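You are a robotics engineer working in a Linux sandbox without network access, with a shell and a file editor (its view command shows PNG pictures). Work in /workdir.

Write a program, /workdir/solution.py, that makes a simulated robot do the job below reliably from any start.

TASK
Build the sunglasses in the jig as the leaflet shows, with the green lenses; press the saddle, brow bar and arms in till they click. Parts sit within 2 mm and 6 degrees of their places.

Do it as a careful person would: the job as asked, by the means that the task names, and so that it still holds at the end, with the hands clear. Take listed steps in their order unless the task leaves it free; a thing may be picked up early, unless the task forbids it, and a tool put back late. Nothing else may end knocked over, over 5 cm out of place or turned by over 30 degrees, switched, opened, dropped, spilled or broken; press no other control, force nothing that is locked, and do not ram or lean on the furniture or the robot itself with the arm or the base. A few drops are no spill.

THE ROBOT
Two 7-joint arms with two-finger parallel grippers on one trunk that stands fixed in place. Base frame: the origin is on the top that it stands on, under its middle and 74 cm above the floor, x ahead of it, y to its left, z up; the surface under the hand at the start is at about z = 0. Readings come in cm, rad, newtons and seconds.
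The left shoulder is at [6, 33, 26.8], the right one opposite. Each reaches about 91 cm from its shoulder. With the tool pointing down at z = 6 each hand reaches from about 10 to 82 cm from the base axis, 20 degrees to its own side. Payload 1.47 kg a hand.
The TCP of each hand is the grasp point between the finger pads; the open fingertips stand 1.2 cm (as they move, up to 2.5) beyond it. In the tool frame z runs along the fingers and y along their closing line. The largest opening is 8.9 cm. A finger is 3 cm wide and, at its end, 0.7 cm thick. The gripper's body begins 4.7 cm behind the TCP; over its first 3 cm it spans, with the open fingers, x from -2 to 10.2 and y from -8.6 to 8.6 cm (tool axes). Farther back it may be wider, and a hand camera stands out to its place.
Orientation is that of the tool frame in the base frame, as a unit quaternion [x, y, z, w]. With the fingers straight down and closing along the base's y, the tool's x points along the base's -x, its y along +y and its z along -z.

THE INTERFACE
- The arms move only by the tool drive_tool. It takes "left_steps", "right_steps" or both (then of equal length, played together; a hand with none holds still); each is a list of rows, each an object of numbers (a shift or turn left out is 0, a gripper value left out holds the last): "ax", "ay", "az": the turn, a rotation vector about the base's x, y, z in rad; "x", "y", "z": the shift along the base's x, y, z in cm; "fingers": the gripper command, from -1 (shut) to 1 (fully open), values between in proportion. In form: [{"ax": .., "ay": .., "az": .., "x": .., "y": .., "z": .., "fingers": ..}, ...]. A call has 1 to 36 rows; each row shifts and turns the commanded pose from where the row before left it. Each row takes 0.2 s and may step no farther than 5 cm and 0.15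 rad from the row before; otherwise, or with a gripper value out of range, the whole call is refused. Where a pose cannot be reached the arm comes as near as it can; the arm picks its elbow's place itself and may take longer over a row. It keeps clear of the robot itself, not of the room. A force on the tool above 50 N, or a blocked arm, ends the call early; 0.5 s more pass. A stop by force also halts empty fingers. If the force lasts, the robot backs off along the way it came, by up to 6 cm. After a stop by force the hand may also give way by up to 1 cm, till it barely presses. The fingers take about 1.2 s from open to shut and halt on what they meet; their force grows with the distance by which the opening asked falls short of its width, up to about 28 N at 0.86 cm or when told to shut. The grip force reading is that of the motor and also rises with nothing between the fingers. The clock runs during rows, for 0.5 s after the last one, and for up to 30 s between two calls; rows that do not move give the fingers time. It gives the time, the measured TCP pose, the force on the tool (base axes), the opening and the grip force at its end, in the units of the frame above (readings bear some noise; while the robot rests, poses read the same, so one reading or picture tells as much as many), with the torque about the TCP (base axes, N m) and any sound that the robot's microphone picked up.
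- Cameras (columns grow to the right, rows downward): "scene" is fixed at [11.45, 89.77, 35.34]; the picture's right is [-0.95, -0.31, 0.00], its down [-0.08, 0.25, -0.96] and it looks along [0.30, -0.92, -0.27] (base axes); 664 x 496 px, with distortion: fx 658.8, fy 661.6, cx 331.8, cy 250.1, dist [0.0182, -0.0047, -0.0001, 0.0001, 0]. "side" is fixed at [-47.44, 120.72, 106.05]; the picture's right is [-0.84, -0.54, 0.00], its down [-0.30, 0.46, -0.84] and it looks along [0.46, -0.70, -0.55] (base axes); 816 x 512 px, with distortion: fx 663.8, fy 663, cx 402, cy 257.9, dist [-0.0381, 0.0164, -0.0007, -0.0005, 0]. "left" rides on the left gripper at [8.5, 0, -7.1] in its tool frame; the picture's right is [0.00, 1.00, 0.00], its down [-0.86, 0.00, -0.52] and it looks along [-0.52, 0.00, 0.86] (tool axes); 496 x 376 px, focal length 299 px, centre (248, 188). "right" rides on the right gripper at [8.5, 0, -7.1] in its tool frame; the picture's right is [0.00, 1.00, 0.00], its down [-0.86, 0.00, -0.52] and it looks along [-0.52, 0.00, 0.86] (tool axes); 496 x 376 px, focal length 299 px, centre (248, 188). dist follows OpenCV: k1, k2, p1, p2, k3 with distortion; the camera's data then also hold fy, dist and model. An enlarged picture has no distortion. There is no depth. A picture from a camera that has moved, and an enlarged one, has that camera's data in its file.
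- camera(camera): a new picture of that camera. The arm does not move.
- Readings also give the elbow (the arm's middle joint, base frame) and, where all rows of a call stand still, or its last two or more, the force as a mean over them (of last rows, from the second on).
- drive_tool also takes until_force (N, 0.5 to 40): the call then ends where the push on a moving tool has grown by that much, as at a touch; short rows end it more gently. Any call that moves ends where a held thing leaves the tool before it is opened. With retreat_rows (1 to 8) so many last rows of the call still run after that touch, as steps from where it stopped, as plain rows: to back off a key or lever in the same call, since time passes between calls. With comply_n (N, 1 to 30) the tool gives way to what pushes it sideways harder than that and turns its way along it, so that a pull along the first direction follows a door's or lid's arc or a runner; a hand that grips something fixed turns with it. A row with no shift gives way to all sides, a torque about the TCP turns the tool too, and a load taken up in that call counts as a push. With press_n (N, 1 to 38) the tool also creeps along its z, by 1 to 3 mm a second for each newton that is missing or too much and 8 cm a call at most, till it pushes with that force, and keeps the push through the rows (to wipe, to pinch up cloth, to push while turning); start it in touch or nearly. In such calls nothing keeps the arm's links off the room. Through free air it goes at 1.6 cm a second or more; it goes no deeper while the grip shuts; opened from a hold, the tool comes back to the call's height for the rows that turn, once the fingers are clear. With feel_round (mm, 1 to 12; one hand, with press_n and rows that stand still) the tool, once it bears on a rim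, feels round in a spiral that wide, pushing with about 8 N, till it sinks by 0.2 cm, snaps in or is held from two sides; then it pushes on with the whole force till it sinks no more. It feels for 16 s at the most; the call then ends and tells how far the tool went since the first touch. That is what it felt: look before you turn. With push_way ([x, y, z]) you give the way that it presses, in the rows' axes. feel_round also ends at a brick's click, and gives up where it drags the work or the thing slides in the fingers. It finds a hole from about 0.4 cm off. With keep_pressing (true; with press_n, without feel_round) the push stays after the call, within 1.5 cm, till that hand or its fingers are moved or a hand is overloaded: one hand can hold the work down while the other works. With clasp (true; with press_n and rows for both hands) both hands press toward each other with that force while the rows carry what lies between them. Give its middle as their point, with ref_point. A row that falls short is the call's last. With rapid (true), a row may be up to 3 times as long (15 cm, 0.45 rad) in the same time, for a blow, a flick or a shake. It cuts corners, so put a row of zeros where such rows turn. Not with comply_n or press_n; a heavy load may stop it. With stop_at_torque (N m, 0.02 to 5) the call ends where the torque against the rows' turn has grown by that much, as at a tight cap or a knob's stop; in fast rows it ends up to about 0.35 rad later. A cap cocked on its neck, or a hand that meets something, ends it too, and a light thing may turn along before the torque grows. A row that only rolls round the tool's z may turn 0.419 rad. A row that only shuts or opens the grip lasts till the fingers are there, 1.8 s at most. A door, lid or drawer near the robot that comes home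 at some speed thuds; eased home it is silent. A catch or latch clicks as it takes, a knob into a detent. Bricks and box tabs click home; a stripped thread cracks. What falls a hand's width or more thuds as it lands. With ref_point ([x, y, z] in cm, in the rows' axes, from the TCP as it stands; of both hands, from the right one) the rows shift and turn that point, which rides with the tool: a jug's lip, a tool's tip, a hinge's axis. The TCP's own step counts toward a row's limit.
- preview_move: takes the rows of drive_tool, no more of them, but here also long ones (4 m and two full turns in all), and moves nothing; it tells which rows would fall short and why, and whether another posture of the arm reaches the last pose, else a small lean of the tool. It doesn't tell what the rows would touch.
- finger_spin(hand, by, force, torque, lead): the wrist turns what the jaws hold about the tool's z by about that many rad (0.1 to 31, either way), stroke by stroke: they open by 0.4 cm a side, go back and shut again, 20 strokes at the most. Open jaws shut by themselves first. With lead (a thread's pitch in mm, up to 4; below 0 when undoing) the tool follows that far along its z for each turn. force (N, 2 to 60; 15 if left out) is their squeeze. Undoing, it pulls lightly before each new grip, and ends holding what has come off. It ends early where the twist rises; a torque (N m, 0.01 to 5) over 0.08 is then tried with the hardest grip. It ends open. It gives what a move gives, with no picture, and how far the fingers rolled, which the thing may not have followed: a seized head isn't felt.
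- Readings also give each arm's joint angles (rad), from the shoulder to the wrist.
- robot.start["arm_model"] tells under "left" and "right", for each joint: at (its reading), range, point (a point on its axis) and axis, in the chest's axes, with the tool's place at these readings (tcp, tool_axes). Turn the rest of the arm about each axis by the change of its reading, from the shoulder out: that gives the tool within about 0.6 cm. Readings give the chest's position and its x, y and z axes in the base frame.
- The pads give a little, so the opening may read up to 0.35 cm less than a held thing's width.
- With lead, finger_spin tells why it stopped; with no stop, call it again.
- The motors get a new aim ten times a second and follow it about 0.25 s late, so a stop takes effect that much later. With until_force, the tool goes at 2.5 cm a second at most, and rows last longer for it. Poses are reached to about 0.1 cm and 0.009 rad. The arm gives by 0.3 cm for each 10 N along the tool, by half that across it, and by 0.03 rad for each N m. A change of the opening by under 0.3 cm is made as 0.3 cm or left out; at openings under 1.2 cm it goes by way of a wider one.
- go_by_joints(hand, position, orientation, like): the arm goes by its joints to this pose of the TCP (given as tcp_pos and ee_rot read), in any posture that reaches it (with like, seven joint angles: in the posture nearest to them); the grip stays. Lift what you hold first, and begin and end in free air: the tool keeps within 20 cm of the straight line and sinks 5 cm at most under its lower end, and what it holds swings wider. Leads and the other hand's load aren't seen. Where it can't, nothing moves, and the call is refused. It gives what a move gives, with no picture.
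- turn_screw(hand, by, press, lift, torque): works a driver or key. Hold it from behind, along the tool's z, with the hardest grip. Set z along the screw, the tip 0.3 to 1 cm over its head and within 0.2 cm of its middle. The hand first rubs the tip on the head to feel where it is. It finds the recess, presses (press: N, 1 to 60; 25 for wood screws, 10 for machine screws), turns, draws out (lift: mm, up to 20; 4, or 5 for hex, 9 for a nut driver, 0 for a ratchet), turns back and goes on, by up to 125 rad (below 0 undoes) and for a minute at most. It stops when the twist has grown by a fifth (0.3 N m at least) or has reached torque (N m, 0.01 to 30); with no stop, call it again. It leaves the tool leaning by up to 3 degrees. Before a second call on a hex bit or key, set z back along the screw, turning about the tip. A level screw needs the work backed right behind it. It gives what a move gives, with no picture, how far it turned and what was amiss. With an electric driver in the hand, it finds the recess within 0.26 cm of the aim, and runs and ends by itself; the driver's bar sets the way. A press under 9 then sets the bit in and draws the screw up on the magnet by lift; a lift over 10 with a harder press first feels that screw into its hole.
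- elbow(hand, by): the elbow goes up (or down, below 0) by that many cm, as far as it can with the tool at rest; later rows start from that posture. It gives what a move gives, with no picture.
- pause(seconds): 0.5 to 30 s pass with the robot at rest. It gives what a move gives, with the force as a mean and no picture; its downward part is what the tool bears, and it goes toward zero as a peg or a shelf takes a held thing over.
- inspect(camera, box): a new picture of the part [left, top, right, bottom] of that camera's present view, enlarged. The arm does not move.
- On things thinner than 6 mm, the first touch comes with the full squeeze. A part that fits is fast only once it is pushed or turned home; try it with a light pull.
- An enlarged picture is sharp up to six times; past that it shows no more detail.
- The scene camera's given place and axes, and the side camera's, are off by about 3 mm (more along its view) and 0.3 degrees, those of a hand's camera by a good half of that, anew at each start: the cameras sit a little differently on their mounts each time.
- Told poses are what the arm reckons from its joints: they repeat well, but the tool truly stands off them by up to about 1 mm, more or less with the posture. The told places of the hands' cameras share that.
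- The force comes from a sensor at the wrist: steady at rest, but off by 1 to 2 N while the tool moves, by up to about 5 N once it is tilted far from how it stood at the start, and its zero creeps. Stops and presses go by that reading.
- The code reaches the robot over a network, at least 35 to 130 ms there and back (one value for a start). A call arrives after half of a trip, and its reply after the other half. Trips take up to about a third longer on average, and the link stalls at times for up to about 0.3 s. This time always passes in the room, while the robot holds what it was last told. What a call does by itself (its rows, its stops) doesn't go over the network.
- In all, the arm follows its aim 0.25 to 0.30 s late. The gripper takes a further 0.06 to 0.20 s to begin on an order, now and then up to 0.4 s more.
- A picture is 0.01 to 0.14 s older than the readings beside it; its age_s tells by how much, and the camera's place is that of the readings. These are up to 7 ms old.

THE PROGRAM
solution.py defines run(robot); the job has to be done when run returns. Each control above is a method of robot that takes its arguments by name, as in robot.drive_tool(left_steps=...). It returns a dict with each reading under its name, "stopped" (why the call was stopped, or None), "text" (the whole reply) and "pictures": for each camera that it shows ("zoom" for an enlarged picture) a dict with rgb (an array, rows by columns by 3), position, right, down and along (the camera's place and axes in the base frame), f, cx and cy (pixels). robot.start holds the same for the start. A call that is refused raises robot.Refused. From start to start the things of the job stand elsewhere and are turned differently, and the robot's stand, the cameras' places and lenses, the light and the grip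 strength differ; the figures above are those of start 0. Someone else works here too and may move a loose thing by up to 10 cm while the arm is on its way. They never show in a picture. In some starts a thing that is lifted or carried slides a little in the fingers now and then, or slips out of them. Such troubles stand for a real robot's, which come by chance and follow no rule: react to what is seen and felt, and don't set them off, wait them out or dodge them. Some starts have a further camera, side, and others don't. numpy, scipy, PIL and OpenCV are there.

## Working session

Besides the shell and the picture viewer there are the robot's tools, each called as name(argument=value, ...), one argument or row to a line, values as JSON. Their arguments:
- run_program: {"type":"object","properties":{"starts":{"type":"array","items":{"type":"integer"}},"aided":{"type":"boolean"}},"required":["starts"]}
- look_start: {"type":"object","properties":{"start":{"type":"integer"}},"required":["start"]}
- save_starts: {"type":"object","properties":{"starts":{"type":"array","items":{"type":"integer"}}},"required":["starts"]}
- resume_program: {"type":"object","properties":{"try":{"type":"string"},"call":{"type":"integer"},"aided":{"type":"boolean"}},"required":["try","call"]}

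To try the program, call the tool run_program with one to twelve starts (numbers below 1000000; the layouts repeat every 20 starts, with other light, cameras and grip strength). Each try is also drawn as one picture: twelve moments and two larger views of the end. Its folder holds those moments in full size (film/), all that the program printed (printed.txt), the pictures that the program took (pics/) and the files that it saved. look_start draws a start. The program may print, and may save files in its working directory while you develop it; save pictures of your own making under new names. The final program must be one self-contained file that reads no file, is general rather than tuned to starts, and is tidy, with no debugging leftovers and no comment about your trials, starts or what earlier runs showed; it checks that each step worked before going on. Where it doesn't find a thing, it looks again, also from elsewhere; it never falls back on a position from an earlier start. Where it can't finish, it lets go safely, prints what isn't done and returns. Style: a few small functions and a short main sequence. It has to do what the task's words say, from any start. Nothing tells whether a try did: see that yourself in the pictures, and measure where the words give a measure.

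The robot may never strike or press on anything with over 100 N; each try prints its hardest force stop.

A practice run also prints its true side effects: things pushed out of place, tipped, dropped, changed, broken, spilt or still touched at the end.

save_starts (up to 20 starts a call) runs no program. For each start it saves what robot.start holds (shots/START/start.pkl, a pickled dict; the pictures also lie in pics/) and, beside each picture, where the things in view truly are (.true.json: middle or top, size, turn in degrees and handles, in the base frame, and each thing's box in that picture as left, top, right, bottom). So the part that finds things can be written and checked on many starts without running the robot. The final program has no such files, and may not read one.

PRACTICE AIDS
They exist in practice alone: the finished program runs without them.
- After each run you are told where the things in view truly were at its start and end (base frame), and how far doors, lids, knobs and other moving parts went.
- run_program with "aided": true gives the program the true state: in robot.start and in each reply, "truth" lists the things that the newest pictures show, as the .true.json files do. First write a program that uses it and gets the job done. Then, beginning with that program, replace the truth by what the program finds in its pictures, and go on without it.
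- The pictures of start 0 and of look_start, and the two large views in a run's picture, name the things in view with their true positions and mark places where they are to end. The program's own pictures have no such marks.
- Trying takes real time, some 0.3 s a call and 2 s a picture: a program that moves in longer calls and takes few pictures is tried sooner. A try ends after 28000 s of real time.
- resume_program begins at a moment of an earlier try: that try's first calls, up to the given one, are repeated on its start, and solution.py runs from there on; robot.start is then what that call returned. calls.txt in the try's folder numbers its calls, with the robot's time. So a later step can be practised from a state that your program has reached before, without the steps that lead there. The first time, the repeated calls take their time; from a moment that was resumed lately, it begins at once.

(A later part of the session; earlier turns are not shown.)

View /workdir/v/a.png

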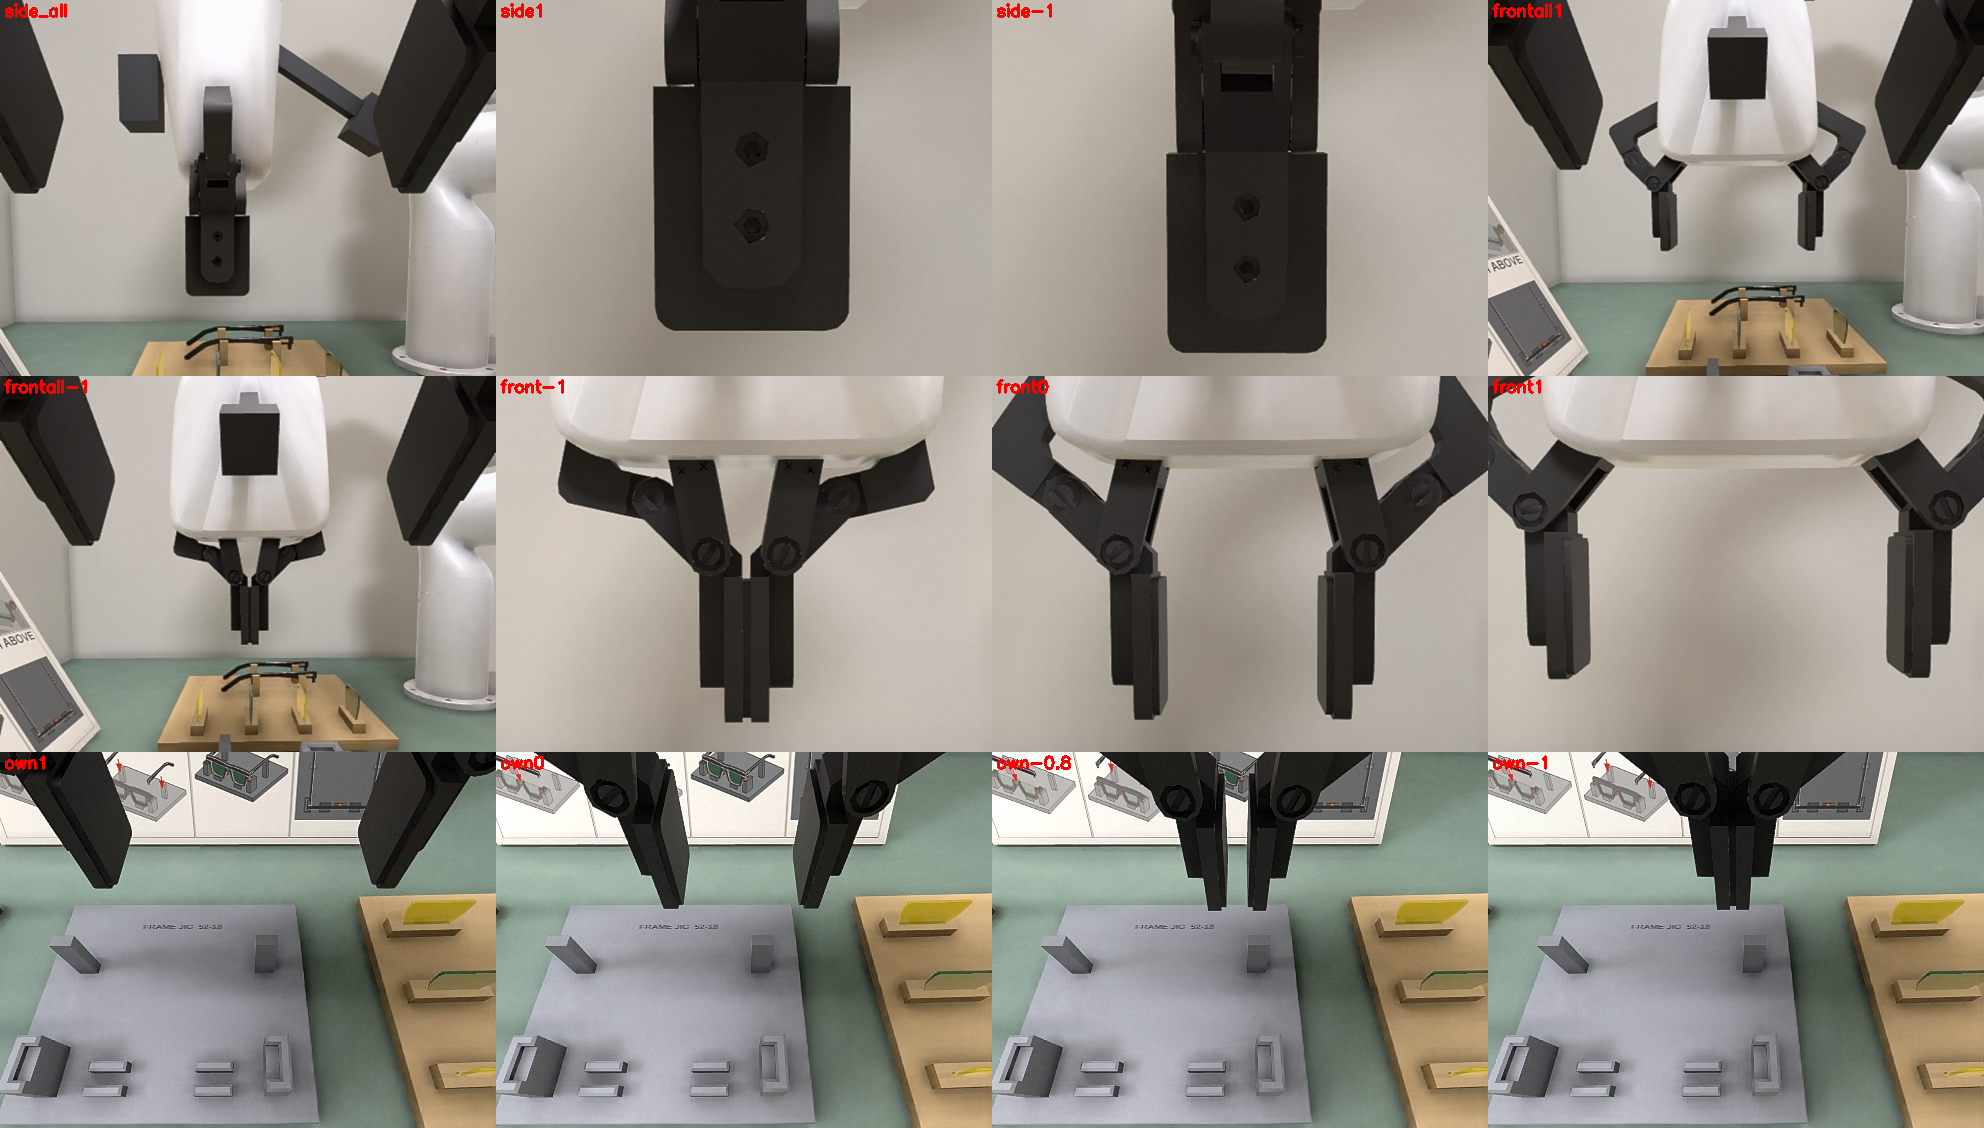

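```bash
cd /workdir
mkdir -p src; cat > src/a_geometry.py <<'E'
import cv2
import numpy as np
from scipy.spatial.transform import Rotation


# ---------------------------------------------------------------- poses (4 x 4, cm)

def shift(x=0.0, y=0.0, z=0.0):
    T = np.eye(4)
    T[:3, 3] = x, y, z
    return T


def turn(axis, degrees):
    T = np.eye(4)
    T[:3, :3] = Rotation.from_euler(axis, degrees, degrees=True).as_matrix()
    return T


def from_twist(v):
    T = shift(*v[:3])
    T[:3, :3] = Rotation.from_rotvec(v[3:]).as_matrix()
    return T


def to_twist(T):
    return np.r_[T[:3, 3], Rotation.from_matrix(T[:3, :3]).as_rotvec()]


def inv(T):
    out = np.eye(4)
    out[:3, :3] = T[:3, :3].T
    out[:3, 3] = -T[:3, :3].T @ T[:3, 3]
    return out


def apply(T, points):
    return np.asarray(points, float) @ T[:3, :3].T + T[:3, 3]


def unit(v):
    return v / (np.linalg.norm(v, axis=-1, keepdims=True) + 1e-12)


def cross2(a, b):
    return a[..., 0] * b[..., 1] - a[..., 1] * b[..., 0]


# ---------------------------------------------------------------- solids

class Prism:
    """An outline in the x-z plane, drawn out from y0 to y1, with bevelled edges."""

    def __init__(self, outline, y0, y1, bevel=0.0):
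        a = np.array(outline, float)
        self.a = a if cross2(a, np.roll(a, -1, 0)).sum() > 0 else a[::-1]
        self.d = np.roll(self.a, -1, 0) - self.a
        self.y0, self.y1, self.bevel = min(y0, y1), max(y0, y1), bevel
        self.low = np.insert(a.min(0), 1, self.y0)
        self.high = np.insert(a.max(0), 1, self.y1)

    def covers(self, q):
        """Which of the x-z points lie within the outline."""
        r = q[:, None] - self.a
        spans = (r[..., 1] < 0) != (r[..., 1] < self.d[:, 1])
        return (spans & ((cross2(self.d, r) > 0) == (self.d[:, 1] > 0))).sum(1) % 2 == 1

    def distance(self, p):
        """The points' distances from the surface, below zero within it."""
        q = p[:, ::2]
        r = q[:, None] - self.a
        t = np.clip((r * self.d).sum(2) / (self.d ** 2).sum(1), 0, 1)
        flat = np.linalg.norm(r - t[..., None] * self.d, axis=2).min(1) * np.where(self.covers(q), -1, 1)
        deep = np.maximum(self.y0 - p[:, 1], p[:, 1] - self.y1)
        return np.hypot(np.maximum(flat, 0), np.maximum(deep, 0)) + np.minimum(np.maximum(flat, deep), 0)

    def hides(self, p, eye):
        """Which of the points the prism hides from the eye."""
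        ray = eye - p + 1e-9
        t0, t1 = (self.low - p) / ray, (self.high - p) / ray
        enter = np.maximum(np.minimum(t0, t1).max(1), 0)
        leave = np.minimum(np.maximum(t0, t1).min(1), 1)
        hit = enter < leave
        if hit.any():
            q = (p + (enter[:, None] + 1e-6) * ray)[hit, ::2]
            way = ((leave - enter)[:, None] * ray)[hit, None, ::2]
            r = self.a - q[:, None]
            det = cross2(way, self.d) + 1e-12
            s, t = cross2(r, self.d) / det, cross2(r, way) / det
            hit[hit] = self.covers(q) | ((s > 0) & (s < 1) & (t >= 0) & (t <= 1)).any(1)
        return hit

    def edges(self):
        """Each convex edge: its two ends and the normals of the faces that meet in it."""
        normals = unit(np.c_[self.d[:, 1], 0 * self.d[:, 0], -self.d[:, 0]])
        for i, ((x, z), (dx, dz)) in enumerate(zip(self.a, self.d)):
            for y, side in (self.y0, -1), (self.y1, 1):
                yield (x, y, z), (x + dx, y, z + dz), normals[i], (0, side, 0)
            if cross2(self.d[i - 1], self.d[i]) > 0:
                yield (x, self.y0, z), (x, self.y1, z), normals[i - 1], normals[i]


def box(x0, x1, y0, y1, z0, z1, bevel=0.0):
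    return Prism([(x0, z0), (x1, z0), (x1, z1), (x0, z1)], y0, y1, bevel)


def mirrored(half):
    return half + [(-x, z) for x, z in half[::-1] if x]


class Shape:
    """A solid made of prisms, with points along its edges and along the lines drawn on it."""

    def __init__(self, prisms, spacing, lines=()):
        self.prisms = prisms
        rows = [(*edge, prism.bevel) for prism in prisms for edge in prism.edges()]
        rows += [(a, b, normal, normal, 0.0) for a, b, normal in lines]
        samples = []
        for a, b, n1, n2, bevel in rows:
            a, way = np.array(a, float), np.subtract(b, a)
            count = max(1, round(np.linalg.norm(way) / spacing))
            samples += [np.r_[a + way * (k + 0.5) / count, unit(way), n1, n2, bevel] for k in range(count)]
        s = np.array(samples)
        p, n1, n2 = s[:, :3], s[:, 6:9], s[:, 9:12]
        drawn = (n1 * n2).sum(1) > 0.99999
        bare = (self.distance(p + 0.02 * n1 - 0.012 * n2) > 0) & (self.distance(p + 0.02 * n2 - 0.012 * n1) > 0)
        s, self.drawn = s[bare | drawn], drawn[bare | drawn]
        self.points, self.tangents, self.n1, self.n2, self.bevel = s[:, :3], s[:, 3:6], s[:, 6:9], s[:, 9:12], s[:, 12]
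        self.low, self.high = self.points.min(0), self.points.max(0)
        self.middle = (self.low + self.high) / 2

    def distance(self, p):
        return np.min([prism.distance(p) for prism in self.prisms], axis=0)

    def hides(self, p, eye):
        return np.any([prism.hides(p, eye) for prism in self.prisms], axis=0)

    def outline(self, eye):
        """The edge points that face the eye: places, tangents, outward directions, and which are contours."""
        sight = unit(eye - self.points)
        f1, f2 = (sight * self.n1).sum(1), (sight * self.n2).sum(1)
        contour = (f1 > 0) != (f2 > 0)
        sharp = (self.n1 * self.n2).sum(1) < 0.6
        crease = (np.minimum(f1, f2) > 0.15) & (self.drawn | sharp)
        out = unit(np.cross(self.tangents, sight))
        out *= np.sign((out * (self.n1 + self.n2)).sum(1) + 1e-9)[:, None]
        first = (out * self.n1).sum(1) < (out * self.n2).sum(1)
        inset = np.where(contour[:, None], np.where(first[:, None], self.n1, self.n2), (self.n1 + self.n2) / 2)
        points = self.points - (self.bevel * sharp)[:, None] * inset
        use = (contour | crease) & (np.abs((sight * self.tangents).sum(1)) < 0.95)
        return points[use], self.points[use] + 0.015 * (self.n1 + self.n2)[use], self.tangents[use], out[use], contour[use]
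E
cat > src/c_fit.py <<'E'


# ---------------------------------------------------------------- fitting shapes to pictures

class Body:
    """A pose, with the shape that stands there and how far (cm, rad) a fit may take it from the first guess."""

    def __init__(self, shape, T, give=None):
        self.shape, self.T, self.guess = shape, T, T
        self.give = None if give is None else np.array(give, float)


class View:
    """A picture with its camera, corrected by the mount's error and by the arm's own."""

    def __init__(self, picture, mount):
        self.rgb, self.f = picture["rgb"], picture["f"]
        self.centre = np.array([picture["cx"], picture["cy"]]) - 0.5
        self.told = shift(*picture["position"])
        axes = np.array([picture["right"], picture["down"], picture["along"]]).T
        self.told[:3, :3] = Rotation.from_matrix(axes).as_matrix()
        self.mount, self.slop = mount, Body(None, np.eye(4))
        self.tones = cv2.GaussianBlur(np.sqrt(self.rgb.astype(np.float32) + 8), (0, 0), 0.8)

    @property
    def T(self):
        return self.told @ self.mount.T @ self.slop.T

    def project(self, points):
        q = apply(inv(self.T), points)
        return q[..., :2] / np.maximum(q[..., 2:], 0.1) * self.f + self.centre

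    def inside(self, uv, margin=3):
        return (uv >= margin).all(-1) & (uv < np.array(self.rgb.shape[1::-1]) - margin).all(-1)

    def rays(self, uv):
        return unit(np.c_[(np.atleast_2d(uv) - self.centre) / self.f, np.ones(np.size(uv) // 2)]) @ self.T[:3, :3].T


def sample(image, uv):
    return cv2.remap(image, uv.astype(np.float32), None, cv2.INTER_LINEAR, borderMode=cv2.BORDER_REPLICATE)


class Sighting:
    """The visible edge points of a body in a view, with the picture's edge strength across each."""

    def __init__(self, view, body, scene, reach):
        self.view, self.body = view, body
        eye = view.T[:3, 3]
        points, probes, tangents, out, contour = body.shape.outline(apply(inv(body.T), eye))
        seen = view.inside(view.project(apply(body.T, points)))
        for other in scene:
            if other is body or not getattr(other.shape, "clear", False):
                local = inv(other.T)
                seen[seen] = ~other.shape.hides(apply(local @ body.T, probes[seen]), apply(local, eye))
        self.points, self.contour = points[seen], contour[seen]
        if len(self.points) == 0:
            return
        self.uv = view.project(apply(body.T, self.points))
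        along = unit(view.project(apply(body.T, self.points + 0.01 * tangents[seen])) - self.uv)
        self.normal = along[:, ::-1] * [1, -1]
        outward = view.project(apply(body.T, self.points + 0.01 * out[seen])) - self.uv
        self.normal *= np.sign((self.normal * outward).sum(1) + 1e-12)[:, None]
        self.scale = view.f / np.linalg.norm(apply(body.T, self.points) - eye, axis=1).mean()
        span = int(2.5 * reach * self.scale) + 5
        self.steps = np.arange(-span, span + 1.0)
        line = self.uv[:, None] + self.steps[:, None] * self.normal[:, None]
        side = min(2.0, 0.03 * self.scale) * along[:, None]
        tones = sum(sample(view.tones, line + k * side) for k in (-1, 0, 1)) / 3
        slope = np.linalg.norm(np.gradient(tones, axis=1), axis=2)
        peak = slope >= 0.7 * cv2.dilate(slope, np.ones((1, 7), np.uint8))
        self.strength = np.where(peak, slope ** 2 / (slope + 0.4), 0) * np.clip(slope / 0.12 - 0.5, 0, 1)

    def pull(self, reach):
        """How far (pixels) each point lies from the picture's edge, how much that counts, and its gradient in space."""
        camera = apply(inv(self.view.T) @ self.body.T, self.points)
        now = ((camera[:, :2] / camera[:, 2:] * self.view.f + self.view.centre - self.uv) * self.normal).sum(1)
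        width = max(reach * self.scale, 1.0)
        off = self.steps - now[:, None]
        votes = self.strength * np.exp(-0.5 * (off / width) ** 2)
        total = votes.sum(1) + 1e-9
        weight = total / (total + 0.15) * np.where(self.contour, 1.0, 0.5)
        slope = np.c_[self.normal, -(self.normal * camera[:, :2]).sum(1) / camera[:, 2]] * self.view.f / camera[:, 2:]
        return (votes * off).sum(1) / total, weight, slope, camera


def fit(views, bodies, blockers=(), reaches=(0.2, 0.1, 0.05, 0.025), cameras=()):
    """Move the bodies and camera corrections that have some give till the edges lie on those in the pictures."""
    free = [b for b in (*bodies, *cameras) if b.give is not None]
    column = {id(b): slice(6 * i, 6 * i + 6) for i, b in enumerate(free)}
    for reach in reaches:
        sightings = [Sighting(v, b, (*bodies, *blockers), reach) for v in views for b in bodies]
        sightings = [s for s in sightings if len(s.points)]
        for _ in range(6):
            H = np.diag(np.concatenate([b.give ** -2.0 for b in free]))
            g = -H @ np.concatenate([to_twist(inv(b.guess) @ b.T) for b in free])
            for s in sightings:
                gap, weight, slope, camera = s.pull(reach)
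                local = slope @ (inv(s.view.T) @ s.body.T)[:3, :3]
                J = np.zeros((len(gap), len(g)))
                if id(s.body) in column:
                    J[:, column[id(s.body)]] = np.c_[local, np.cross(s.points, local)]
                for correction in s.view.mount, s.view.slop:
                    if id(correction) in column:
                        J[:, column[id(correction)]] = -np.c_[slope, np.cross(camera, slope)]
                weight = weight / (2.0 + reach * s.scale) ** 2
                H += J.T @ (J * weight[:, None])
                g += J.T @ (gap * weight)
            step = np.linalg.solve(H, g)
            for b in free:
                b.T = b.T @ from_twist(step[column[id(b)]])
    return sightings
E
cat > vis.py <<'E'
import pickle,glob
for f in sorted(glob.glob('/workdir/src/[a-d]_*.py')): exec(compile(open(f).read(),f,'exec'))
def load(n,run='004_start0'): return pickle.load(open(f'/workdir/runs/{run}/{n}.pkl','rb'))
def draw(view,bodies,blockers=(),k=2,flip=True):
    im=cv2.resize(view.rgb[...,::-1],None,fx=k,fy=k,interpolation=cv2.INTER_CUBIC)
    for b in bodies:
        s=Sighting(view,b,(*bodies,*blockers),0.02)
        if not len(s.points): continue
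        for uv,n,c in zip(s.uv,s.normal,s.contour):
            t=n[::-1]*[1,-1]; p=(uv+.5)*k-.5
            cv2.line(im,tuple(np.round((p-2*t)*16).astype(int)),tuple(np.round((p+2*t)*16).astype(int)),(0,255,0) if c else (255,255,0),1,cv2.LINE_AA,4)
    return im[::-1,::-1].copy() if flip else im
def sheet(ims,cols,out='/workdir/v/a.png'):
    H=max(i.shape[0] for i in ims); W=max(i.shape[1] for i in ims)
    m=np.zeros(((len(ims)+cols-1)//cols*H,cols*W,3),np.uint8)
    for k,i in enumerate(ims): m[k//cols*H:k//cols*H+i.shape[0],k%cols*W:k%cols*W+i.shape[1]]=i
    cv2.imwrite(out,m)
def tune(make,p,views,bodies,target,cameras=(),blockers=(),sig=0.1,reaches=(0.06,0.04,0.03,0.02,0.02),fixed=()):
    """fit shape parameters p (dict) of make(p) jointly with poses; target: bodies that have this shape"""
    keys=[k for k in p if k not in fixed]; p0=dict(p)
    from scipy.spatial import cKDTree
    for reach in reaches:
        sh=make(p)
        for b in target: b.shape=sh
        alt=[make({**p,k:p[k]+0.004}) for k in keys]
        free=[b for b in (*bodies,*cameras) if b.give is not None]; col={id(b):slice(6*i,6*i+6) for i,b in enumerate(free)}; n0=6*len(free)
        S=[s for s in (Sighting(v,b,(*bodies,*blockers),reach) for v in views for b in getattr(v,'only',bodies)) if len(s.points)]
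        for s in S:
            s.D=None
            if s.body in target:
                eye=apply(inv(s.body.T),s.view.T[:3,3]); D=[]
                o=sh.outline(eye); _,j=cKDTree(o[0]).query(s.points); tg=o[2][j]
                for a in alt:
                    q=a.outline(eye); d,i=cKDTree(np.c_[q[0],q[2]*.5]).query(np.c_[s.points,tg*.5]); dd=q[0][i]-s.points
                    dd-=tg*(dd*tg).sum(1)[:,None]; dd[np.linalg.norm(dd,axis=1)>0.012]=0
                    D.append(dd/0.004)
                s.D=np.array(D); s.base=s.points.copy()
        dp=np.zeros(len(keys))
        for it in range(8):
            H=np.diag(np.concatenate([b.give**-2. for b in free]+[np.full(len(keys),sig**-2.)]))
            g=-H@np.concatenate([to_twist(inv(b.guess)@b.T) for b in free]+[np.array([p[k]-p0[k] for k in keys])+dp])
            for s in S:
                if s.D is not None: s.points=s.base+np.einsum('k,knj->nj',dp,s.D)
                gap,w,slope,cam=s.pull(reach); local=slope@(inv(s.view.T)@s.body.T)[:3,:3]
                J=np.zeros((len(gap),len(g)))
                if id(s.body) in col: J[:,col[id(s.body)]]=np.c_[local,np.cross(s.points,local)]
                for c in s.view.mount,s.view.slop:
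                    if id(c) in col: J[:,col[id(c)]]=-np.c_[slope,np.cross(cam,slope)]
                if s.D is not None: J[:,n0:]=np.einsum('knj,nj->nk',s.D,local)
                w=w/(2+reach*s.scale)**2; H+=J.T@(J*w[:,None]); g+=J.T@(gap*w)
            st=np.linalg.solve(H,g); dp+=st[n0:]
            for b in free: b.T=b.T@from_twist(st[col[id(b)]])
        for k,d in zip(keys,dp): p[k]+=d
    sd=np.sqrt(np.diag(np.linalg.inv(H)))[n0:]
    for b in target: b.shape=make(p)
    print(' '.join(f'{k}={p[k]:.3f}'+('?' if s>0.03 else '') for k,s in zip(keys,sd)))
    return p
np.set_printoptions(precision=3,suppress=True,linewidth=160)
E
cat > t_jig.py <<'E'
from vis import *
def make(p):
    g=type('o',(),p); pr=[box(-10,10,-8.5,8.5,g.b,g.z0,0.04)]
    for s in (1,-1):
        pr+=[box(s*g.ti,s*g.to,g.tf,g.tb,g.z0,g.fl),box(s*g.po,s*g.to,g.tf,g.tb,g.fl,g.tt),box(s*g.ti,s*g.po,g.tf,g.pf,g.fl,g.tt),box(s*g.ti,s*g.po,g.pb,g.tb,g.fl,g.tt)]
        pr+=[box(s*g.bi,s*g.bo,g.b1,g.b2,g.z0,g.bt),box(s*g.bi,s*g.bo,g.b3,g.b4,g.z0,g.bt),box(s*g.ri,s*g.ro,g.rf,g.rb,g.z0,g.rt)]
    return Shape(pr,0.3)
p=dict(b=0.2,z0=1.4,ti=6.7,to=8.1,tf=-7.05,tb=-4.0,fl=4.55,po=7.4,tt=4.9,pf=-6.45,pb=-4.6,bi=2.3,bo=4.7,b1=-7.0,b2=-6.45,b3=-5.65,b4=-5.05,bt=2.35,ri=6.2,ro=7.7,rf=1.6,rb=2.4,rt=5.8)
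mount=Body(None,np.eye(4),[.2]*3+[.003]*3)
V=[View(load(f'{a}{k}'),mount) for k in range(7) for a in ('J','Ja','Jb')]
for i,v in enumerate(V):
    v.slop=V[i//3*3].slop; v.slop.give=np.array([.03]*3+[.0005]*3)
jig=Body(make(p),shift(35.9,.5,0)@turn('z',-90),[.3,.3,.01,.002,.002,.02])
cams=[mount]+[v.slop for v in V[::3]]
import time; t=time.time()
fit(V,[jig],cameras=cams); print(time.time()-t)
tune(make,p,V,[jig],[jig],cams)
print(to_twist(jig.T),to_twist(mount.T)); print(np.array([to_twist(c.T)*[1,1,1,22,22,22] for c in cams[1:]]))
sheet([draw(V[i],[jig]) for i in (3,10)],2)
E
python t_jig.py
```

```text
0.26525402069091797
b=0.213? z0=1.358? ti=6.611 to=8.023 tf=-6.999 tb=-3.944 fl=4.528? po=7.352 tt=4.902? pf=-6.381 pb=-4.565 bi=2.203 bo=4.610 b1=-7.000 b2=-6.388 b3=-5.602 b4=-4.999 bt=2.383? ri=6.127 ro=7.604 rf=1.622 rb=2.412 rt=5.795?
[35.92   0.491 -0.     0.001 -0.002 -1.57 ] [-0.021  0.062  0.194  0.002 -0.003  0.001]
[[ 0.027 -0.008 -0.     0.002  0.004  0.   ]
 [-0.008  0.004  0.016 -0.002 -0.002 -0.002]
 [-0.017 -0.016  0.019 -0.002 -0.001  0.001]
 [ 0.001  0.012 -0.02   0.002 -0.001  0.002]
 [ 0.002 -0.008  0.008  0.003 -0.002  0.001]
 [-0.005  0.006 -0.012  0.    -0.001 -0.001]
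 [-0.002  0.012 -0.007 -0.002 -0.    -0.002]]
```

View /workdir/v/a.png

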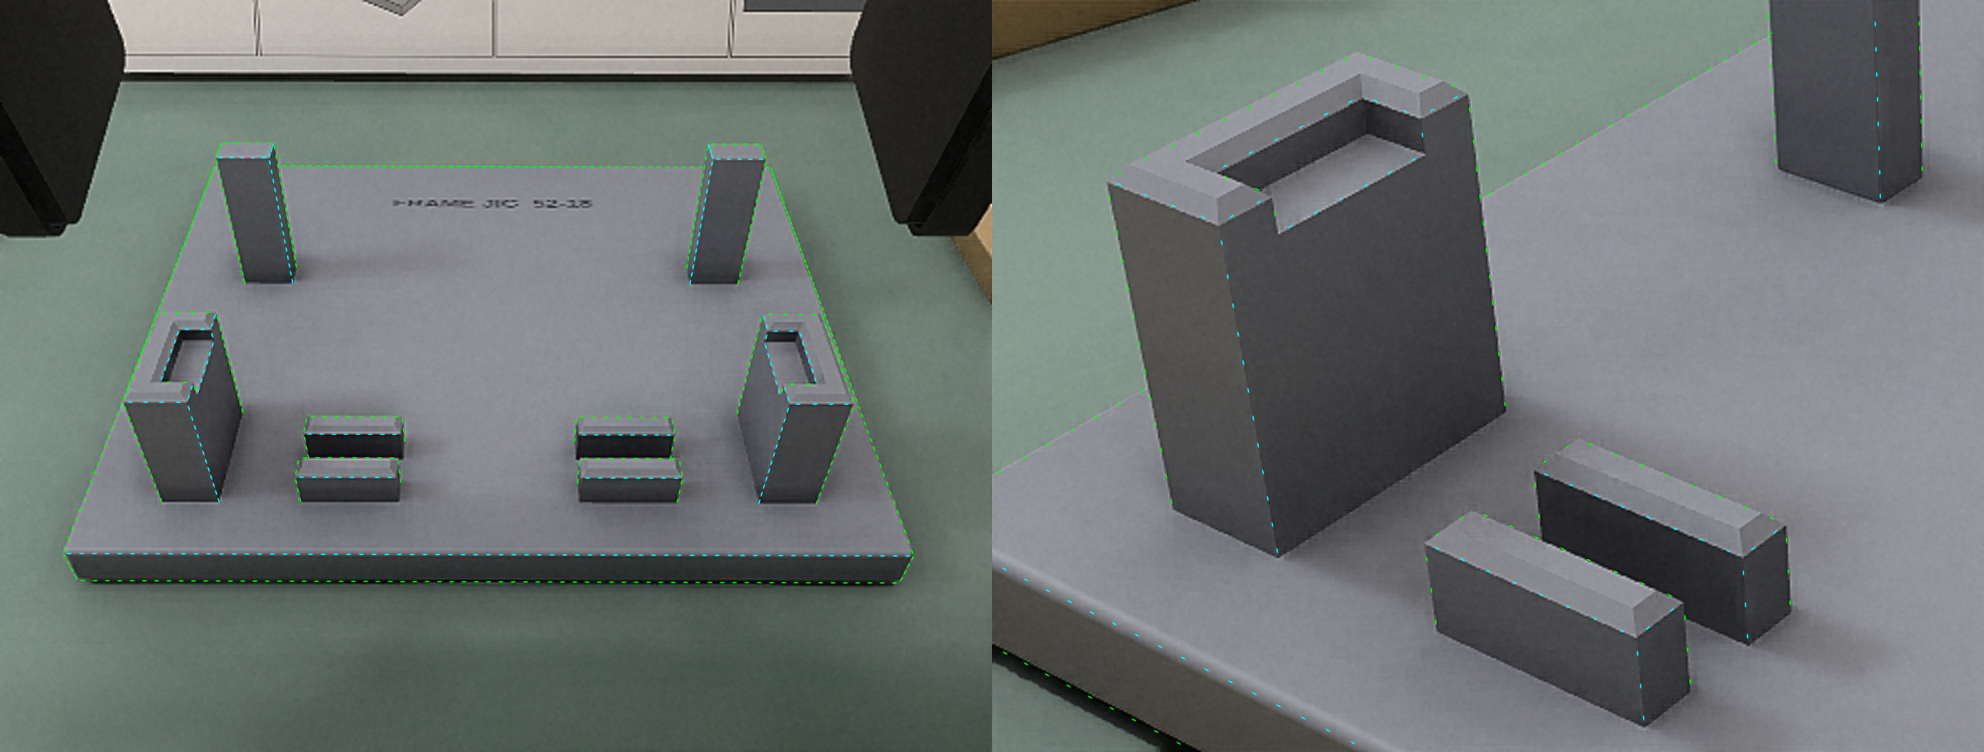

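```bash
cd /workdir; cat > t_frame.py <<'E'
from vis import *
inner=[(1.16,3.8),(1.17,3.2),(1.26,2.55),(1.45,1.9),(1.68,1.3),(1.92,0.98),(2.3,0.76),(2.9,0.62),(3.6,0.58),(4.4,0.7),(5.0,0.98),(5.3,1.3),(5.5,2.0),(5.68,2.7),(5.72,3.3),(5.7,3.8)]
outer=[(6.45,2.68),(6.3,2.5),(6.13,1.8),(5.9,1.05),(5.68,0.66),(5.3,0.33),(4.6,0.1),(3.6,0),(2.5,0.1),(1.85,0.33),(1.45,0.7),(1.15,1.3),(0.9,2.0),(0.72,2.56),(0.55,2.7)]
def nrm(c):
    c=np.array(c); t=unit(np.gradient(c,axis=0)); return c,t[:,::-1]*[1,-1]
def curve(c,p,key):
    c,n=nrm(c); return [tuple(c[i]+n[i]*p[f'{key}{i}']) for i in range(len(c))]
def make(p):
    g=type('o',(),p); I=curve(inner,p,'i'); O=curve(outer,p,'o'); top=3.8
    I[0]=(I[0][0],top); I[-1]=(I[-1][0],top)
    half=[(0,g.nz),(g.nw,g.nz),(g.nw,top)]+I+[(g.W,top),(g.W,g.ez)]+O+[(0,g.bz)]
    c,n=nrm(I); G=[tuple(a+b*g.gd) for a,b in zip(c,n)]; G[0]=(G[0][0],top); G[-1]=(G[-1][0],top)
    core=[(0,g.nz),(g.nw,g.nz),(g.nw,top)]+G+[(g.W,top),(g.W,g.ez)]+O+[(0,g.bz)]
    pr=[Prism(mirrored(half),-g.t,-g.c,g.bev),Prism(mirrored(half),g.c,g.t,g.bev),Prism(mirrored(core),-g.c,g.c)]
    L=[]
    def rect(x0,x1,y0,y1,z):
        c=[(x0,y0,z),(x1,y0,z),(x1,y1,z),(x0,y1,z)]
        return [(c[i-1],c[i],(0,0,1)) for i in range(4)]
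    for s in (1,-1):
        pr.append(box(s*g.h0,s*g.h1,g.t,g.hb,g.hz0,g.hz1,g.bev))
        L+=rect(s*g.s0,s*g.s1,-g.c,g.c,top)+rect(s*g.a0,s*g.a1,g.ay0,g.ay1,g.hz1)
    L+=rect(-g.sw,g.sw,-g.c,g.c,g.nz)
    return Shape(pr,0.15,L)
p=dict(nz=3.4,nw=.49,W=7.3,ez=2.7,bz=2.7,t=.35,c=.15,gd=.22,bev=.03,h0=6.45,h1=7.25,hb=1.4,hz0=2.7,hz1=3.7,s0=6.58,s1=7.03,a0=6.67,a1=7.03,ay0=.6,ay1=1.15,sw=.23)
p.update({f'i{i}':0 for i in range(len(inner))}); p.update({f'o{i}':0 for i in range(len(outer))})
mount=Body(None,np.eye(4),[.2]*3+[.003]*3)
V=[];sl=[]
for run,groups in (('004_start0',[['F0','Fa0','Fm0'],['F1','Fa1','Fm1'],['F2','Fa2','Fm2'],['Fe0']]),('003_start0',[['F0','Fm0','Fe0'],['F1','Fm1','Fe1'],['F2','Fm2','Fe2']])):
    for gr in groups:
        s=Body(None,np.eye(4),[.04]*3+[.0005]*3); sl.append(s)
        for n in gr: v=View(load(n,run),mount); v.slop=s; V.append(v)
F=Body(make(p),shift(29.3,35.3,1.2)@turn('z',-106)@shift(0,-.53,0),[.2,.2,.02,.02,.005,.02])
hold=Body(Shape([box(s*2.4,s*4.5,t*.4,t*1.0,0,.9) for s in (1,-1) for t in (1,-1)],.3),F.T)
cams=[mount]+sl
fit(V,[F],[hold],cameras=cams)
tune(make,p,V,[F],[F],cams,[hold],fixed=['bev'])
print(to_twist(F.T),to_twist(mount.T)); print(np.array([to_twist(c.T)[:3] for c in sl]))
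print(np.round(curve(inner,p,'i'),2).tolist()); print(np.round(curve(outer,p,'o'),2).tolist())
sheet([draw(V[i],[F],[hold]) for i in (4,9,14,12)],2)

def mkb(p):
    g=type('o',(),p)
    half=[(0,g.z0),(1.6,g.z1),(3.4,g.z2),(4.7,g.z3),(6.2,g.z4),(g.W,g.z5),(g.W,0),(0,0)]
    return Shape([Prism(mirrored(half)[:7]+mirrored(half)[8:],-g.t,g.t,0.02)]+[box(s*g.p0,s*g.p1,-g.pt,g.pt,-g.pl,0) for s in (1,-1)],0.15)
pb=dict(z0=.85,z1=1.03,z2=1.15,z3=1.17,z4=1.1,z5=.97,W=7.3,t=.35,p0=6.62,p1=7.0,pt=.12,pl=.65)
mount.give=None
VB=[View(load(n),mount) for n in ['B0','Ba0','B1','Ba1','B2','Ba2','Be0']]
for v,i in zip(VB,[0,0,1,1,2,2,3]): v.slop=sl[i]
B=Body(mkb(pb),shift(36.5,33.2,2.62)@turn('z',-106),[.2,.2,.2,.03,.01,.02])
hb=Body(Shape([box(s*3.8,s*5.2,t*.4,t*1.0,-1.4,.4) for s in (1,-1) for t in (1,-1)],.3),B.T)
fit(VB,[B],[hb]); tune(mkb,pb,VB,[B],[B],[],[hb]); print(to_twist(B.T))
sheet([draw(VB[i],[B],[hb]) for i in (4,5)],2,'/workdir/v/b.png')
E
python t_frame.py
```

```text
nz=3.409 nw=0.492 W=7.305 ez=2.688 bz=2.704 t=0.333 c=0.127 gd=0.231 h0=6.393 h1=7.298 hb=1.397 hz0=2.741 hz1=3.780 s0=6.572 s1=7.027 a0=6.661 a1=7.018 ay0=0.597 ay1=1.152 sw=0.227 i0=0.012 i1=0.004 i2=-0.001 i3=-0.038 i4=-0.040 i5=-0.002 i6=-0.029 i7=-0.007 i8=-0.054 i9=0.049 i10=0.080 i11=0.024 i12=0.021 i13=0.017 i14=-0.021 i15=-0.014 o0=0.039 o1=0.030 o2=0.041 o3=0.031 o4=0.012 o5=0.023 o6=-0.023 o7=-0.002? o8=-0.026 o9=-0.015 o10=-0.077 o11=-0.066 o12=-0.081 o13=-0.081 o14=0.006
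[28.86  35.414  1.2    0.001 -0.003 -1.847] [ 0.153 -0.179 -0.15  -0.002 -0.     0.002]
[[-0.01   0.01  -0.008]
 [ 0.012  0.009  0.006]
 [ 0.017  0.014 -0.017]
 [-0.022 -0.009  0.015]
 [-0.     0.001 -0.019]
 [ 0.002 -0.009  0.013]
 [ 0.007 -0.023  0.005]]
[[1.15, 3.8], [1.17, 3.2], [1.26, 2.55], [1.49, 1.91], [1.72, 1.32], [1.92, 0.98], [2.31, 0.79], [2.9, 0.63], [3.6, 0.63], [4.41, 0.65], [5.04, 0.91], [5.32, 1.29], [5.52, 1.99], [5.7, 2.7], [5.7, 3.3], [5.69, 3.8]]
[[6.42, 2.7], [6.27, 2.51], [6.09, 1.81], [5.87, 1.06], [5.67, 0.67], [5.29, 0.35], [4.6, 0.08], [3.6, -0.0], [2.5, 0.07], [1.84, 0.32], [1.39, 0.65], [1.09, 1.27], [0.82, 1.97], [0.65, 2.52], [0.55, 2.7]]
z0=0.816 z1=1.007 z2=1.158 z3=1.155 z4=1.095 z5=0.991 W=7.286 t=0.344 p0=6.594 p1=6.990 pt=0.114 pl=0.642
[36.53  33.246  2.603 -0.005  0.006 -1.847]
```

View /workdir/v/a.png

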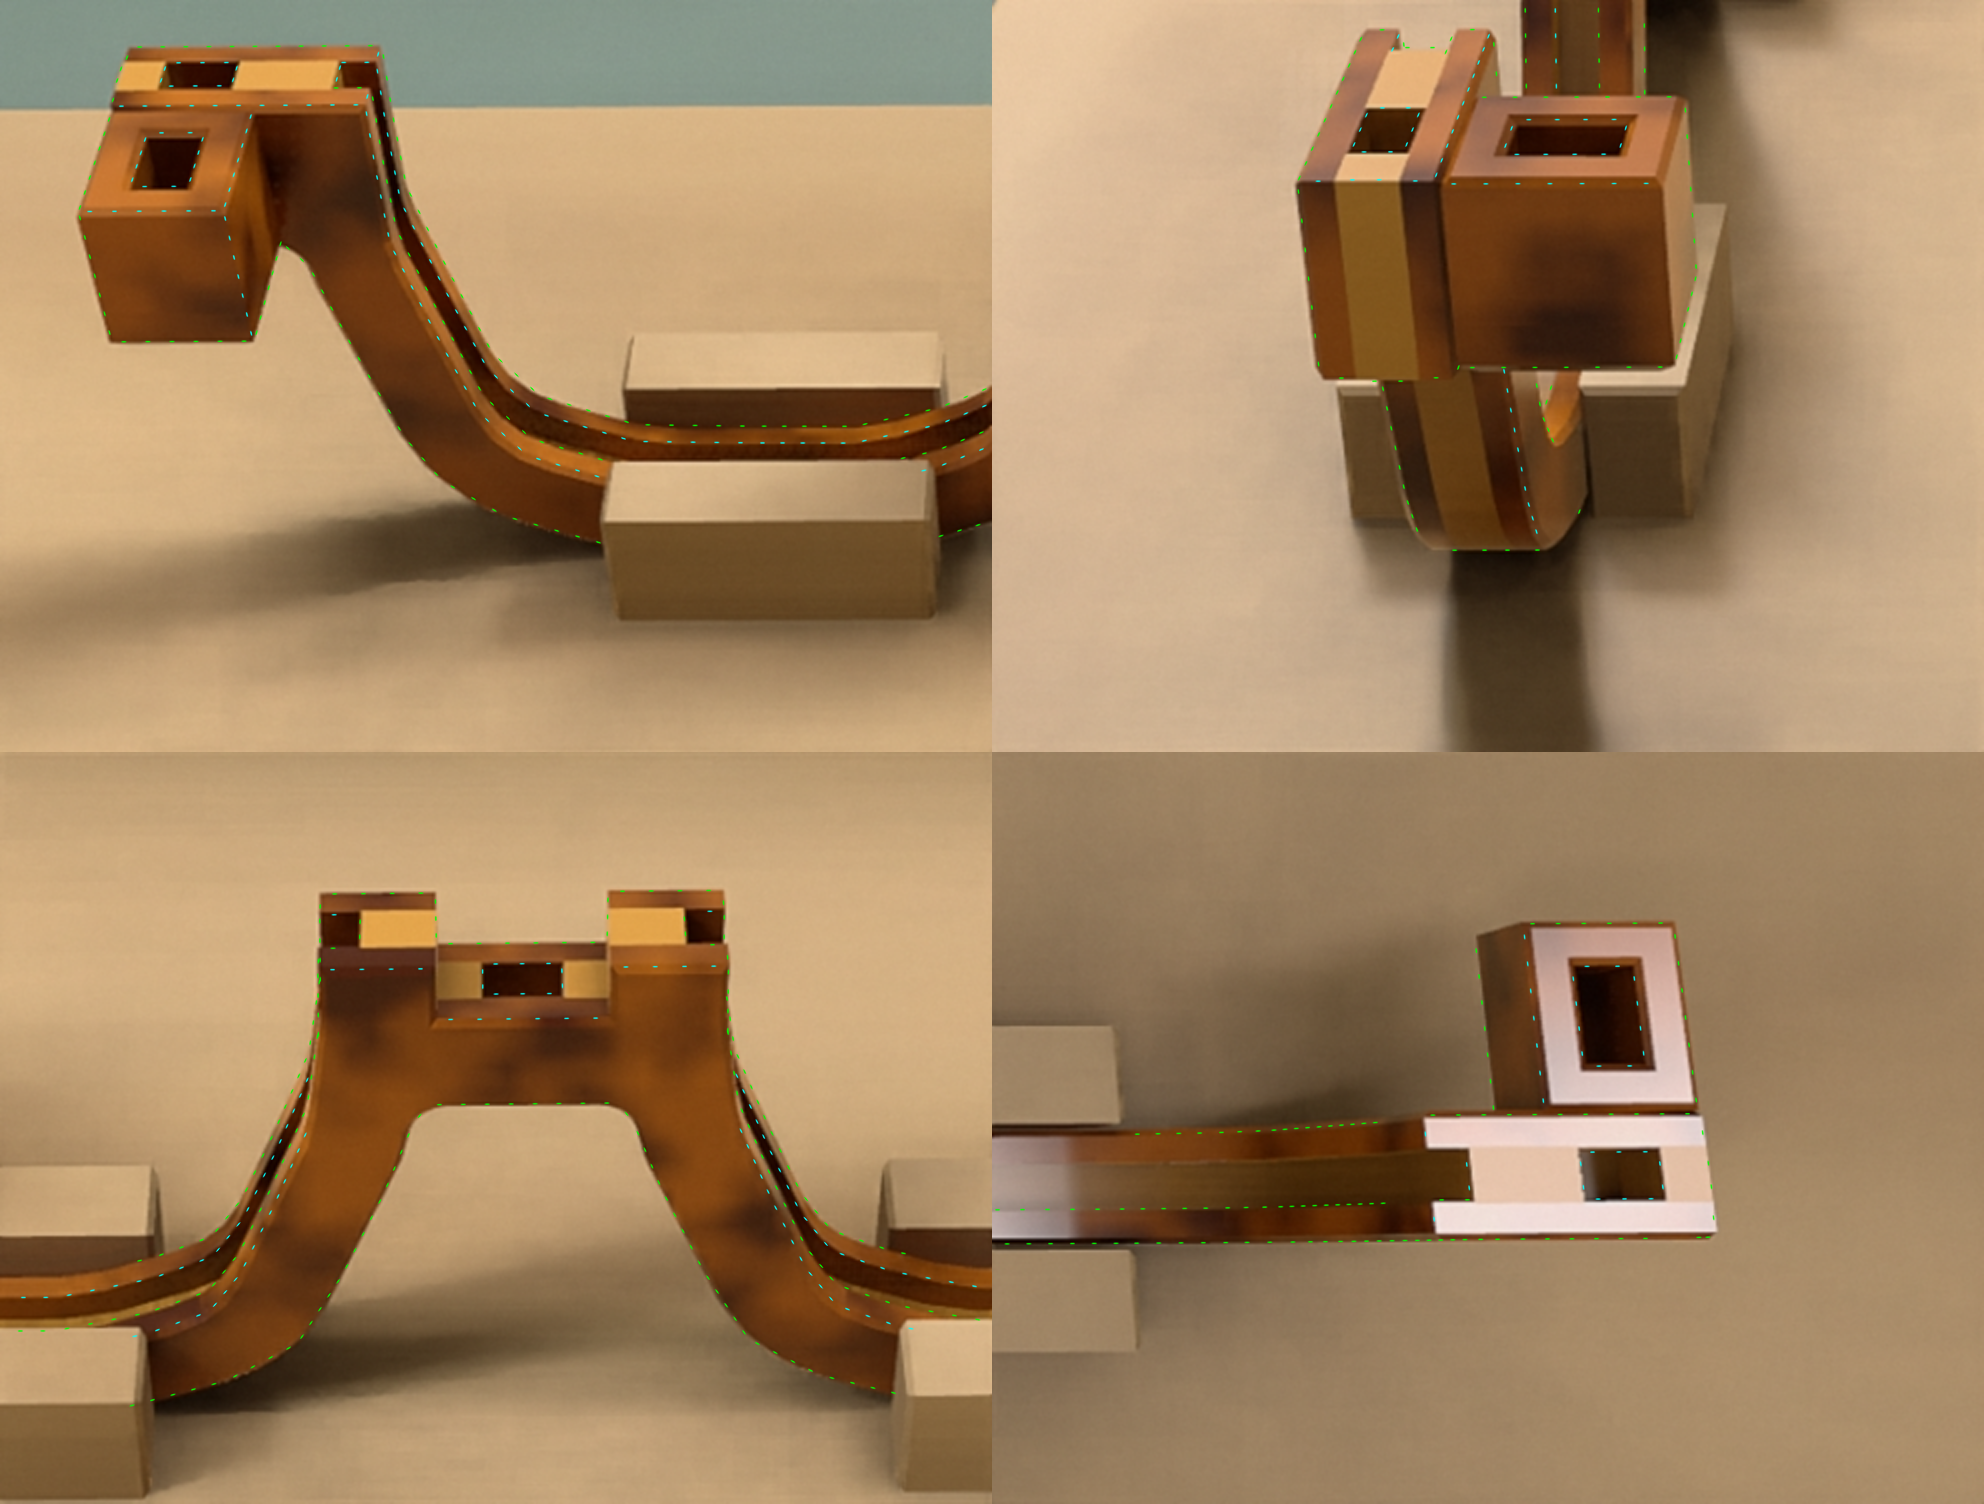

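```bash
cd /workdir
cat > t_hand.py <<'E'
from vis import *
import meas
mr=Body(None,from_twist(np.array([-0.021,0.062,0.194,0.002,-0.003,0.001])))
ml=Body(None,from_twist(np.array([0.153,-0.179,-0.15,-0.002,0,0.002])))
def tool(d):
    T=shift(*d['tcp']); T[:3,:3]=Rotation.from_quat(d['rot']).as_matrix(); return T
def mk(w):
  def make(p):
    g=type('o',(),p); pr=[]
    tip=g.tip
    for s in (1,-1):
        h=w/2+g.gap
        o=lambda a,z,r,top:[(-a,top),(a,top),(a,z-r),(a-.3*r,z-.3*r),(a-r,z),(-a+r,z),(-a+.3*r,z-.3*r),(-a,z-r)]
        pr+=[Prism(o(g.a0,tip-g.pz,.3,tip-3.8),s*h,s*(h+g.t0)),Prism(o(g.a,tip,g.r,tip-3.9),s*(h+g.t0),s*(h+g.t)),Prism(o(g.ra,tip-g.rz,.6,tip-3.9),s*(h+g.t),s*(h+g.rt))]
    return Shape(pr,0.15)
  return make
ims=[]
for n,w in (('own1',8.87),('own0',4.4),('own-0.8',0.8),('own-1',0.0)):
    d=load(n,'005_start0'); v=View(d,mr)
    p=dict(tip=-2.95+np.sqrt(5.47**2-(w/2-.935)**2),gap=0,a0=1.5,pz=.1,t0=.1,a=1.6,r=.35,t=.6,ra=.85,rz=.8,rt=1.3); print(p['tip'])
    V=[v]; b=Body(mk(w)(p),tool(d),[.001]*6)
    tune(mk(w),p,V,[b],[b],fixed=['a0','a','ra','r','pz','t0'],reaches=(.1,.05,.03,.02,.02)); ims.append(draw(v,[b])[:400])
    if n=='own1': print('cam in tool',np.round(inv(tool(d))@v.told,4))
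T=shift(36,-5,16)@turn('y',180)
def rc(n,O,U,V,ur,vr,res,step):
    d=dict(load(n,'005_start0')); v=View(d,ml); d['position']=v.T[:3,3]; d['right'],d['down'],d['along']=v.T[:3,:3].T
    return meas.rect(d,O,U,V,ur,vr,res,step)
a=rc('side_all',[36,-5,16],[-1,0,0],[0,0,1],(-8,12),(-3,17),24,2)
b=rc('frontall-1',[36,-5,16],[1,0,0],[0,0,1],(-10,10),(-3,17),24,2)
c=rc('side-1',[35.97,-4.97+.4,16],[-1,0,0],[0,0,1],(-2.5,2.5),(-3,2),96,.5)
e=rc('front-1',[36,-4.99+1.6,15.97],[1,0,0],[0,0,1],(-2.5,2.5),(-3,2),96,.5)
sheet([np.hstack([a,b]),np.hstack([c,e]),ims[0],ims[2]],2)
def mka(p):
    g=type('o',(),p)
    o=[(g.x0,0),(g.xa,0),(g.xb,g.zb),(g.xc,g.zb),(g.xd,g.zd),(g.xe,g.ze),(g.xf,g.zf),(g.xg,g.zg),(g.xh,g.zh),(g.xi,g.zi),(g.x0,g.zt)]
    return Shape([Prism(o,-g.t,g.t,.04),box(-g.pw,g.pw,-g.pt,g.pt,-g.pl,0)],.15)
p=dict(x0=-.45,xa=2.5,xb=5.0,zb=.25,xc=8.9,xd=10.45,zd=-.15,xe=12.7,ze=-1.75,xf=13.15,zf=-1.45,xg=13.1,zg=-1.25,xh=10.9,zh=.35,xi=9.1,zi=.85,zt=.95,t=.2,pw=.25,pt=.15,pl=.6)
V=[View(load(n),mr) for n in ['A0','Aa0','Ab0','A1','Aa1','Ab1']]
A=Body(mka(p),shift(33.4,-36.5,3.6)@turn('z',2)@shift(-6.35),[.2,.2,.02,.03,.003,.02])
hb=Body(Shape([box(x,x+1,t*.25,t*.85,-2.4,z) for x,z in ((1.05,.4),(7.85,.6)) for t in (1,-1)],.3),A.T)
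fit(V,[A],[hb]); tune(mka,p,V,[A],[A],[],[hb],fixed=['xc']); print(to_twist(A.T))
sheet([draw(V[i],[A],[hb]) for i in (4,5)],2,'/workdir/v/b.png')
E
python t_hand.py
```

```text
1.2536769618989512
tip=1.100 gap=0.027 t=0.722 rz=0.782? rt=1.331
cam in tool [[ 0.001 -0.855 -0.519  8.53 ]
 [ 1.     0.001 -0.    -0.067]
 [ 0.001 -0.519  0.855 -7.07 ]
 [ 0.     0.     0.     1.   ]]
2.371717298015744
tip=2.211 gap=0.014 t=0.686 rz=0.780? rt=1.345
2.4937739666521788
tip=2.352 gap=0.022 t=0.672 rz=0.793? rt=1.359
2.439496729751304
tip=2.298 gap=0.016 t=0.592 rz=0.805? rt=1.265
x0=-0.446 xa=2.477? xb=4.994? zb=0.267 xd=10.382? zd=-0.175? xe=12.685? ze=-1.850? xf=13.267 zf=-1.492? xg=13.125? zg=-1.287? xh=10.857? zh=0.309? xi=9.068? zi=0.815 zt=0.966 t=0.232 pw=0.247 pt=0.156 pl=0.625?
[ 27.001 -36.691   3.596  -0.006   0.002   0.029]
```

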